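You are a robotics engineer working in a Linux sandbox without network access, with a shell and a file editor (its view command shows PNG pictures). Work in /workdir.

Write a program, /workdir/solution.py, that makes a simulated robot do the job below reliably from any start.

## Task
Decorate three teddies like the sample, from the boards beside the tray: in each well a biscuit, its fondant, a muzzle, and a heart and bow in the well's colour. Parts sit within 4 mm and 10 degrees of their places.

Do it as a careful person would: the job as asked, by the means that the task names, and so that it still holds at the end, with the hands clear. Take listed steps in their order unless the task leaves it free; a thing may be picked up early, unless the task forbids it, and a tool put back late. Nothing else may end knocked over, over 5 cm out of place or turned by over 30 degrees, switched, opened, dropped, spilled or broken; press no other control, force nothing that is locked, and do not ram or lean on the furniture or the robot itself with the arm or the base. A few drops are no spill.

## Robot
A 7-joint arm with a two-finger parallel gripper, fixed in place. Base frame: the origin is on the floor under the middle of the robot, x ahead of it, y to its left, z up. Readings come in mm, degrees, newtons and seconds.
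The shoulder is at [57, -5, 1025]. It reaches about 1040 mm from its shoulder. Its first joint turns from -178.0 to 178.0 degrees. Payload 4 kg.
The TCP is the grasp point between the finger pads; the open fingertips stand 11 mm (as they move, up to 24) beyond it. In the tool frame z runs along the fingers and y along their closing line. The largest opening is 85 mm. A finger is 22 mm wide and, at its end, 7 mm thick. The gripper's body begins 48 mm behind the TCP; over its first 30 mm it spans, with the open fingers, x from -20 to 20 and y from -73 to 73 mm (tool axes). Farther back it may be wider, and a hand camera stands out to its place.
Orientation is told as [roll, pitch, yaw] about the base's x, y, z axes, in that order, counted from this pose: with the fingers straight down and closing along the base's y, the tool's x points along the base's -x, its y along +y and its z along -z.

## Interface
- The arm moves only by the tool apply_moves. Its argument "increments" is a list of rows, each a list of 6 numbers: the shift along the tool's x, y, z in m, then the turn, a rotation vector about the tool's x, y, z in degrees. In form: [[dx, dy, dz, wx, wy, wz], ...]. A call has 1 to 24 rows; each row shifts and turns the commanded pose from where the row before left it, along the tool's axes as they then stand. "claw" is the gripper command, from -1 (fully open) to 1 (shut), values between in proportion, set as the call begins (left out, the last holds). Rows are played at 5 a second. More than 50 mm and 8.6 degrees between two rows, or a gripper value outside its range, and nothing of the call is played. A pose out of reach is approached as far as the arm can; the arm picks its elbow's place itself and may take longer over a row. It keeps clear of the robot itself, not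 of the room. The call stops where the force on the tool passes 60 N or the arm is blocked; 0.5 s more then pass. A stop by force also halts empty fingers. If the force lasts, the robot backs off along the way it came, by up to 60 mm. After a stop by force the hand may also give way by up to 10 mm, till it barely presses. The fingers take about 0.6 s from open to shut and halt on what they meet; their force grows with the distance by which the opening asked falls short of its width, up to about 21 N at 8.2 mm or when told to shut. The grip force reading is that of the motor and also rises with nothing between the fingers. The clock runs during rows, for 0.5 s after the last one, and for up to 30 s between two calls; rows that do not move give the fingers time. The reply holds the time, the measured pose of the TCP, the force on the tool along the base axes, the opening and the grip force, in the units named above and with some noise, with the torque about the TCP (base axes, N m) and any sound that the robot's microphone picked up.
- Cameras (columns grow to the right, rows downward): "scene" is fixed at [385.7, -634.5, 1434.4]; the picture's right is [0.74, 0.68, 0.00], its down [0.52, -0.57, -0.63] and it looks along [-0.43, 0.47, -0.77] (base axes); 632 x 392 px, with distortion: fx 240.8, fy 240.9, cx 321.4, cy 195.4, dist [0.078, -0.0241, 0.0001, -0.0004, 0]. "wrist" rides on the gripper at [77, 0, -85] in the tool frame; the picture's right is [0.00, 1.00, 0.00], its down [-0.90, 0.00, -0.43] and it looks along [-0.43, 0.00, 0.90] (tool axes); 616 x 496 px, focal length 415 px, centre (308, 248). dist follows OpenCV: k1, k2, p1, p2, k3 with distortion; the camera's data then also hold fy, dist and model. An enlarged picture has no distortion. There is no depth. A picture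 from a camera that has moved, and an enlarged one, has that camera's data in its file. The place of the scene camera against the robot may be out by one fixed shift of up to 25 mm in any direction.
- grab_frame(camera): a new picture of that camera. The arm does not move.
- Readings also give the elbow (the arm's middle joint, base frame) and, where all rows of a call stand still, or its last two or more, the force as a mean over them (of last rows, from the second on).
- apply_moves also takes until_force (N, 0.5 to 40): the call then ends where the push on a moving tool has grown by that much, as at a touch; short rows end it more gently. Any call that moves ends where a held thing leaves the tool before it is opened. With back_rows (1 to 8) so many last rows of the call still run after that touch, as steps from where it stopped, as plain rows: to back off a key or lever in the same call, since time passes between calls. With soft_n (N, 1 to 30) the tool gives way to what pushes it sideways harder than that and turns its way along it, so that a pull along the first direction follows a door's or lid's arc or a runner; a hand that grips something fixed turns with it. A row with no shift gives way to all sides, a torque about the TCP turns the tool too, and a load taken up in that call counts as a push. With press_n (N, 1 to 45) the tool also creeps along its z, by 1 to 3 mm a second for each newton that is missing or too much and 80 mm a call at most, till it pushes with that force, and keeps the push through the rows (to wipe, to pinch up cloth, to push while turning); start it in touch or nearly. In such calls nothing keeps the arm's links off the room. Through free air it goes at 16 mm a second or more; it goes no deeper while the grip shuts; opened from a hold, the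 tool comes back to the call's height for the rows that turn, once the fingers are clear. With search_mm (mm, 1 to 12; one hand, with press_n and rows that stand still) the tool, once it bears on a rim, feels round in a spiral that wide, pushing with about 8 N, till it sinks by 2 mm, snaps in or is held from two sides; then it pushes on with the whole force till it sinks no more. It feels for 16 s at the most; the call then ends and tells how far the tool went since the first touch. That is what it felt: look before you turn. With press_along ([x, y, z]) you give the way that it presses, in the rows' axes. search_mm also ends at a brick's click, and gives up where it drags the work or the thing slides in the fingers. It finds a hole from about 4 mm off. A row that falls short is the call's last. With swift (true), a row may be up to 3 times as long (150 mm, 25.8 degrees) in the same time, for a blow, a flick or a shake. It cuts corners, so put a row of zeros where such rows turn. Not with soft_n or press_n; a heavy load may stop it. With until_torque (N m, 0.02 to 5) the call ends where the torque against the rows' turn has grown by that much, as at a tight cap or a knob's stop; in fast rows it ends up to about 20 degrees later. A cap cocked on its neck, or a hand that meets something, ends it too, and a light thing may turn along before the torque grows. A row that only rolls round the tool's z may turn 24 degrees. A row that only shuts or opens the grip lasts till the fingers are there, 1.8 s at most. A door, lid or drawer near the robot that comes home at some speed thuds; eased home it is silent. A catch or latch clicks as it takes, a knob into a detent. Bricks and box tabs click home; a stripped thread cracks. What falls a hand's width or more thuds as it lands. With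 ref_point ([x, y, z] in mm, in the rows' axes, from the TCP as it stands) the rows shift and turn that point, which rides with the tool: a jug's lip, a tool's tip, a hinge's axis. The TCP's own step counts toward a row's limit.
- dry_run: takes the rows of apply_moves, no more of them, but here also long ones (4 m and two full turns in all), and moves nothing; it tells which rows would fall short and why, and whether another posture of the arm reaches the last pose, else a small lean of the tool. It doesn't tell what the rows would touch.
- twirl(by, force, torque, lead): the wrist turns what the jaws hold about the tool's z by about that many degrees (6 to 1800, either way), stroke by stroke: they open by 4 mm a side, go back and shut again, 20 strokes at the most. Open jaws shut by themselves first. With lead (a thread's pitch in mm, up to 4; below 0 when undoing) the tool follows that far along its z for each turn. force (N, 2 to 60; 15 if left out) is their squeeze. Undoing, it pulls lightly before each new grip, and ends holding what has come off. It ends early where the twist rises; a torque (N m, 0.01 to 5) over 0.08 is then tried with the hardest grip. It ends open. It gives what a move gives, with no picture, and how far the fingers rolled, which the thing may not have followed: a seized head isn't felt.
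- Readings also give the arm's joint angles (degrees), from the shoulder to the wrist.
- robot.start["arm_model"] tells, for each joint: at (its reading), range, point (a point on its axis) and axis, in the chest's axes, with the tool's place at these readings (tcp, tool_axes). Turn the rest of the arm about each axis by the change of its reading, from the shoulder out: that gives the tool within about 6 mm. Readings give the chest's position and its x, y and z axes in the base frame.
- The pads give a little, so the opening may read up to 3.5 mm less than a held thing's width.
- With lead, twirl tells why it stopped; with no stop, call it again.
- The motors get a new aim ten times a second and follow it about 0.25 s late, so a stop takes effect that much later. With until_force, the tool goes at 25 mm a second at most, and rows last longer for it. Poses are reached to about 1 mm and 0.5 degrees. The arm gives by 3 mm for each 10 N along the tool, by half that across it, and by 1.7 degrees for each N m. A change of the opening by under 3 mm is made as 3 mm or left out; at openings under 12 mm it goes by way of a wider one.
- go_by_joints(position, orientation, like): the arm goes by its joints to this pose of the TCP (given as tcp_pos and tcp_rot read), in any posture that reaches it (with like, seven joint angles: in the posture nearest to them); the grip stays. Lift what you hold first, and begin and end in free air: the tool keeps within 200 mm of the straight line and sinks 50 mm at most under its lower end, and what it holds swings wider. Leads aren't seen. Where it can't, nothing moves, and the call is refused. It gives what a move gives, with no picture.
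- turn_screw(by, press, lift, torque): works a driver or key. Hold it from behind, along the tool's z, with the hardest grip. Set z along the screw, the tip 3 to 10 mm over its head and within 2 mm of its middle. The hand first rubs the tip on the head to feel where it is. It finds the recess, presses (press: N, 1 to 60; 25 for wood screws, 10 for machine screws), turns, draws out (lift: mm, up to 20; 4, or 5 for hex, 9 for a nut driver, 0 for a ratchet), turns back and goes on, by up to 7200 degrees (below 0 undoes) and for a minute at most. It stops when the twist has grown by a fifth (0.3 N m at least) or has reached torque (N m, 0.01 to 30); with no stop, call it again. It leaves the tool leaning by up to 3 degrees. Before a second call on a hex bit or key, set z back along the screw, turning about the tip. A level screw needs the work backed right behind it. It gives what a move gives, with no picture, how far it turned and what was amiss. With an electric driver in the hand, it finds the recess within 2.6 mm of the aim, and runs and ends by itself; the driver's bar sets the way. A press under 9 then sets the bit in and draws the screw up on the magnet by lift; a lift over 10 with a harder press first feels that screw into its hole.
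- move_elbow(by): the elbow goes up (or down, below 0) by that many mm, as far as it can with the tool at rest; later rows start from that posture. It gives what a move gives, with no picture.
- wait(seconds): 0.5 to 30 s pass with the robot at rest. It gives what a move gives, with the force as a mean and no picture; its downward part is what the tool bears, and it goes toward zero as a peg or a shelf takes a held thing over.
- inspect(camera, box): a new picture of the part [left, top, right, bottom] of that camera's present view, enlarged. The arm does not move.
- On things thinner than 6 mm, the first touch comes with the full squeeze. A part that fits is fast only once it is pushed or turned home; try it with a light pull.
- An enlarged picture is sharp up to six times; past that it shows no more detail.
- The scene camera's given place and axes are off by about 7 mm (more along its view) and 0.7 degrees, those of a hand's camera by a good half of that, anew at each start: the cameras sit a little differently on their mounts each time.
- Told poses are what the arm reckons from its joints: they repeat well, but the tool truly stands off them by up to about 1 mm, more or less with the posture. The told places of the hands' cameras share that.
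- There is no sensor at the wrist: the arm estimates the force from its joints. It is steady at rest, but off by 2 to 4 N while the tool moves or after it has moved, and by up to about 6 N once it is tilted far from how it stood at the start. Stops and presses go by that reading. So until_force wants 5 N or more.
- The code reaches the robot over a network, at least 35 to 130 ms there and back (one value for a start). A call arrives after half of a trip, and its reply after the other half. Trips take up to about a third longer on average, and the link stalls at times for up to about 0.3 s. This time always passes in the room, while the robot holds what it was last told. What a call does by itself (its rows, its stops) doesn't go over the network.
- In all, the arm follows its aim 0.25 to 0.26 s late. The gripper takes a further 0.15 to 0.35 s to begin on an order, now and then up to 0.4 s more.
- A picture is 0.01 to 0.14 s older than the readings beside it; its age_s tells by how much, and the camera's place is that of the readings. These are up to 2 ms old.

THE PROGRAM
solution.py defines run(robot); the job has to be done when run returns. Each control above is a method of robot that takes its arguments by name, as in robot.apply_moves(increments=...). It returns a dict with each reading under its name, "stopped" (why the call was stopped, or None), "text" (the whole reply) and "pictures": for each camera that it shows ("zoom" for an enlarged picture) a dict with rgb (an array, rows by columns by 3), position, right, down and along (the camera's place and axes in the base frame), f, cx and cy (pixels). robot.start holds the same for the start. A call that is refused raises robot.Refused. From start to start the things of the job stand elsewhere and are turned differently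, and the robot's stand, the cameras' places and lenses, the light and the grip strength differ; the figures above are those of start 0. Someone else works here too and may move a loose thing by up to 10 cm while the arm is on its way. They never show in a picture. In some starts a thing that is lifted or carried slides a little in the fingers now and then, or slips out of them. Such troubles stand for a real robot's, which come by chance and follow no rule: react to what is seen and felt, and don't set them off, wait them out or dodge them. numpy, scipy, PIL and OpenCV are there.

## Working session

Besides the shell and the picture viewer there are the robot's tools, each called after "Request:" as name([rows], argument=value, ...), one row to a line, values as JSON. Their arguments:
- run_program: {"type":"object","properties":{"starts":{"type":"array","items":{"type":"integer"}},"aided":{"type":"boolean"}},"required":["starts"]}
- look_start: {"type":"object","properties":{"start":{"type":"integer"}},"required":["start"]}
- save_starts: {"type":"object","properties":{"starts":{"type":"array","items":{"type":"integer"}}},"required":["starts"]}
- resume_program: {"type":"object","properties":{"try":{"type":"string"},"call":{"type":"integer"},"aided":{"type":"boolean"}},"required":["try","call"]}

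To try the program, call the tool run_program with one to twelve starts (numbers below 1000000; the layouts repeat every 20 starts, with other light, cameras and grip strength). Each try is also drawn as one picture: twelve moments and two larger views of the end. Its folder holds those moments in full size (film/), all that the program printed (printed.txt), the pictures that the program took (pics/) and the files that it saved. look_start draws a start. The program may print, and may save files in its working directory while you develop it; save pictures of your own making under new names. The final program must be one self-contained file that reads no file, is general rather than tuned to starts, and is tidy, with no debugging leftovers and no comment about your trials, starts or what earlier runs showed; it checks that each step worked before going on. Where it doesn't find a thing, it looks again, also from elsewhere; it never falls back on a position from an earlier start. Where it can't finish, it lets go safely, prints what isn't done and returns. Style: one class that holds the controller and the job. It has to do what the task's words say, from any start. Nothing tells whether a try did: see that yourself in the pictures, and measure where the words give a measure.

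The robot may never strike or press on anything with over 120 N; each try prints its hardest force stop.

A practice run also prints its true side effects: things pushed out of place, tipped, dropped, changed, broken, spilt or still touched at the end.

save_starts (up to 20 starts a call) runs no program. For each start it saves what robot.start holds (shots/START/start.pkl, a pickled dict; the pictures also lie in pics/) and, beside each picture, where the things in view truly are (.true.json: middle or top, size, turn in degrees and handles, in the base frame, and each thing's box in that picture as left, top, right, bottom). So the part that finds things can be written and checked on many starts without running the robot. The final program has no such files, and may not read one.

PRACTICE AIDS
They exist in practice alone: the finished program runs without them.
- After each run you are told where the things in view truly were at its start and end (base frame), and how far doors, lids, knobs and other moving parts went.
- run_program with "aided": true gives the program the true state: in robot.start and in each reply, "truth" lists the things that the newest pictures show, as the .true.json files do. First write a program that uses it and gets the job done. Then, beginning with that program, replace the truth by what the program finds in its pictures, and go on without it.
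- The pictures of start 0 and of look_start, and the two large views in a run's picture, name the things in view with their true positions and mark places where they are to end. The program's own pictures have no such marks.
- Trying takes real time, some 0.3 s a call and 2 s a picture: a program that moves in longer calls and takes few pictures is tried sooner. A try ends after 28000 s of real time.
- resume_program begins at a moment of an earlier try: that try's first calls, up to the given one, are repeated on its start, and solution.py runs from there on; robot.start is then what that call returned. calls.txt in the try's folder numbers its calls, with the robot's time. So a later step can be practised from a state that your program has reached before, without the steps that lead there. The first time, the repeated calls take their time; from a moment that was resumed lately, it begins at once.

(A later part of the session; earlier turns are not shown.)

View /workdir/pics/b.png

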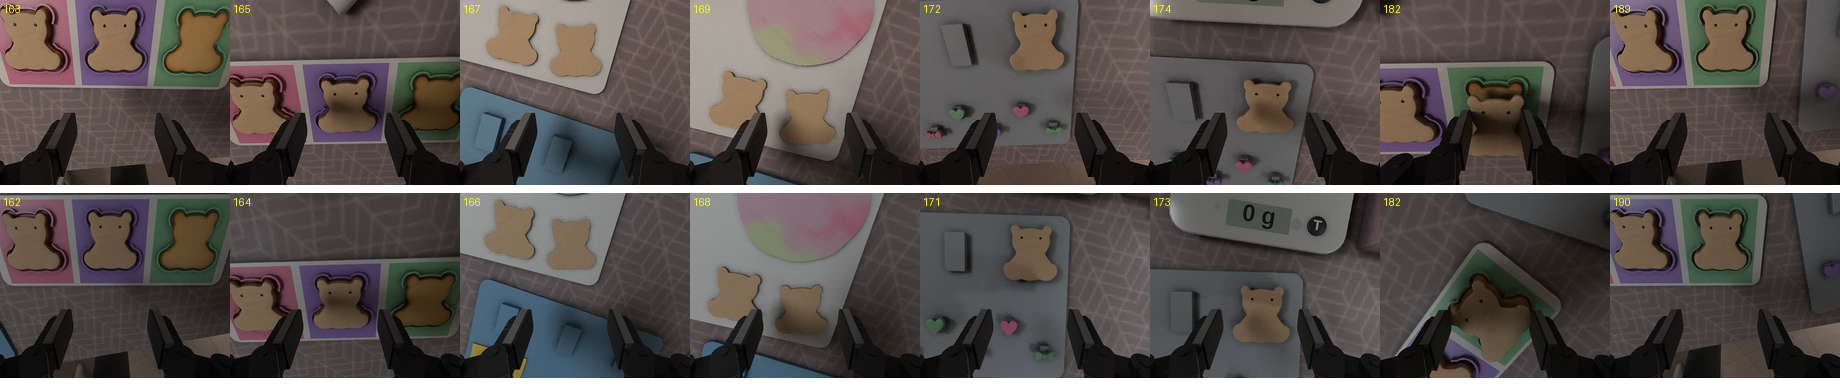

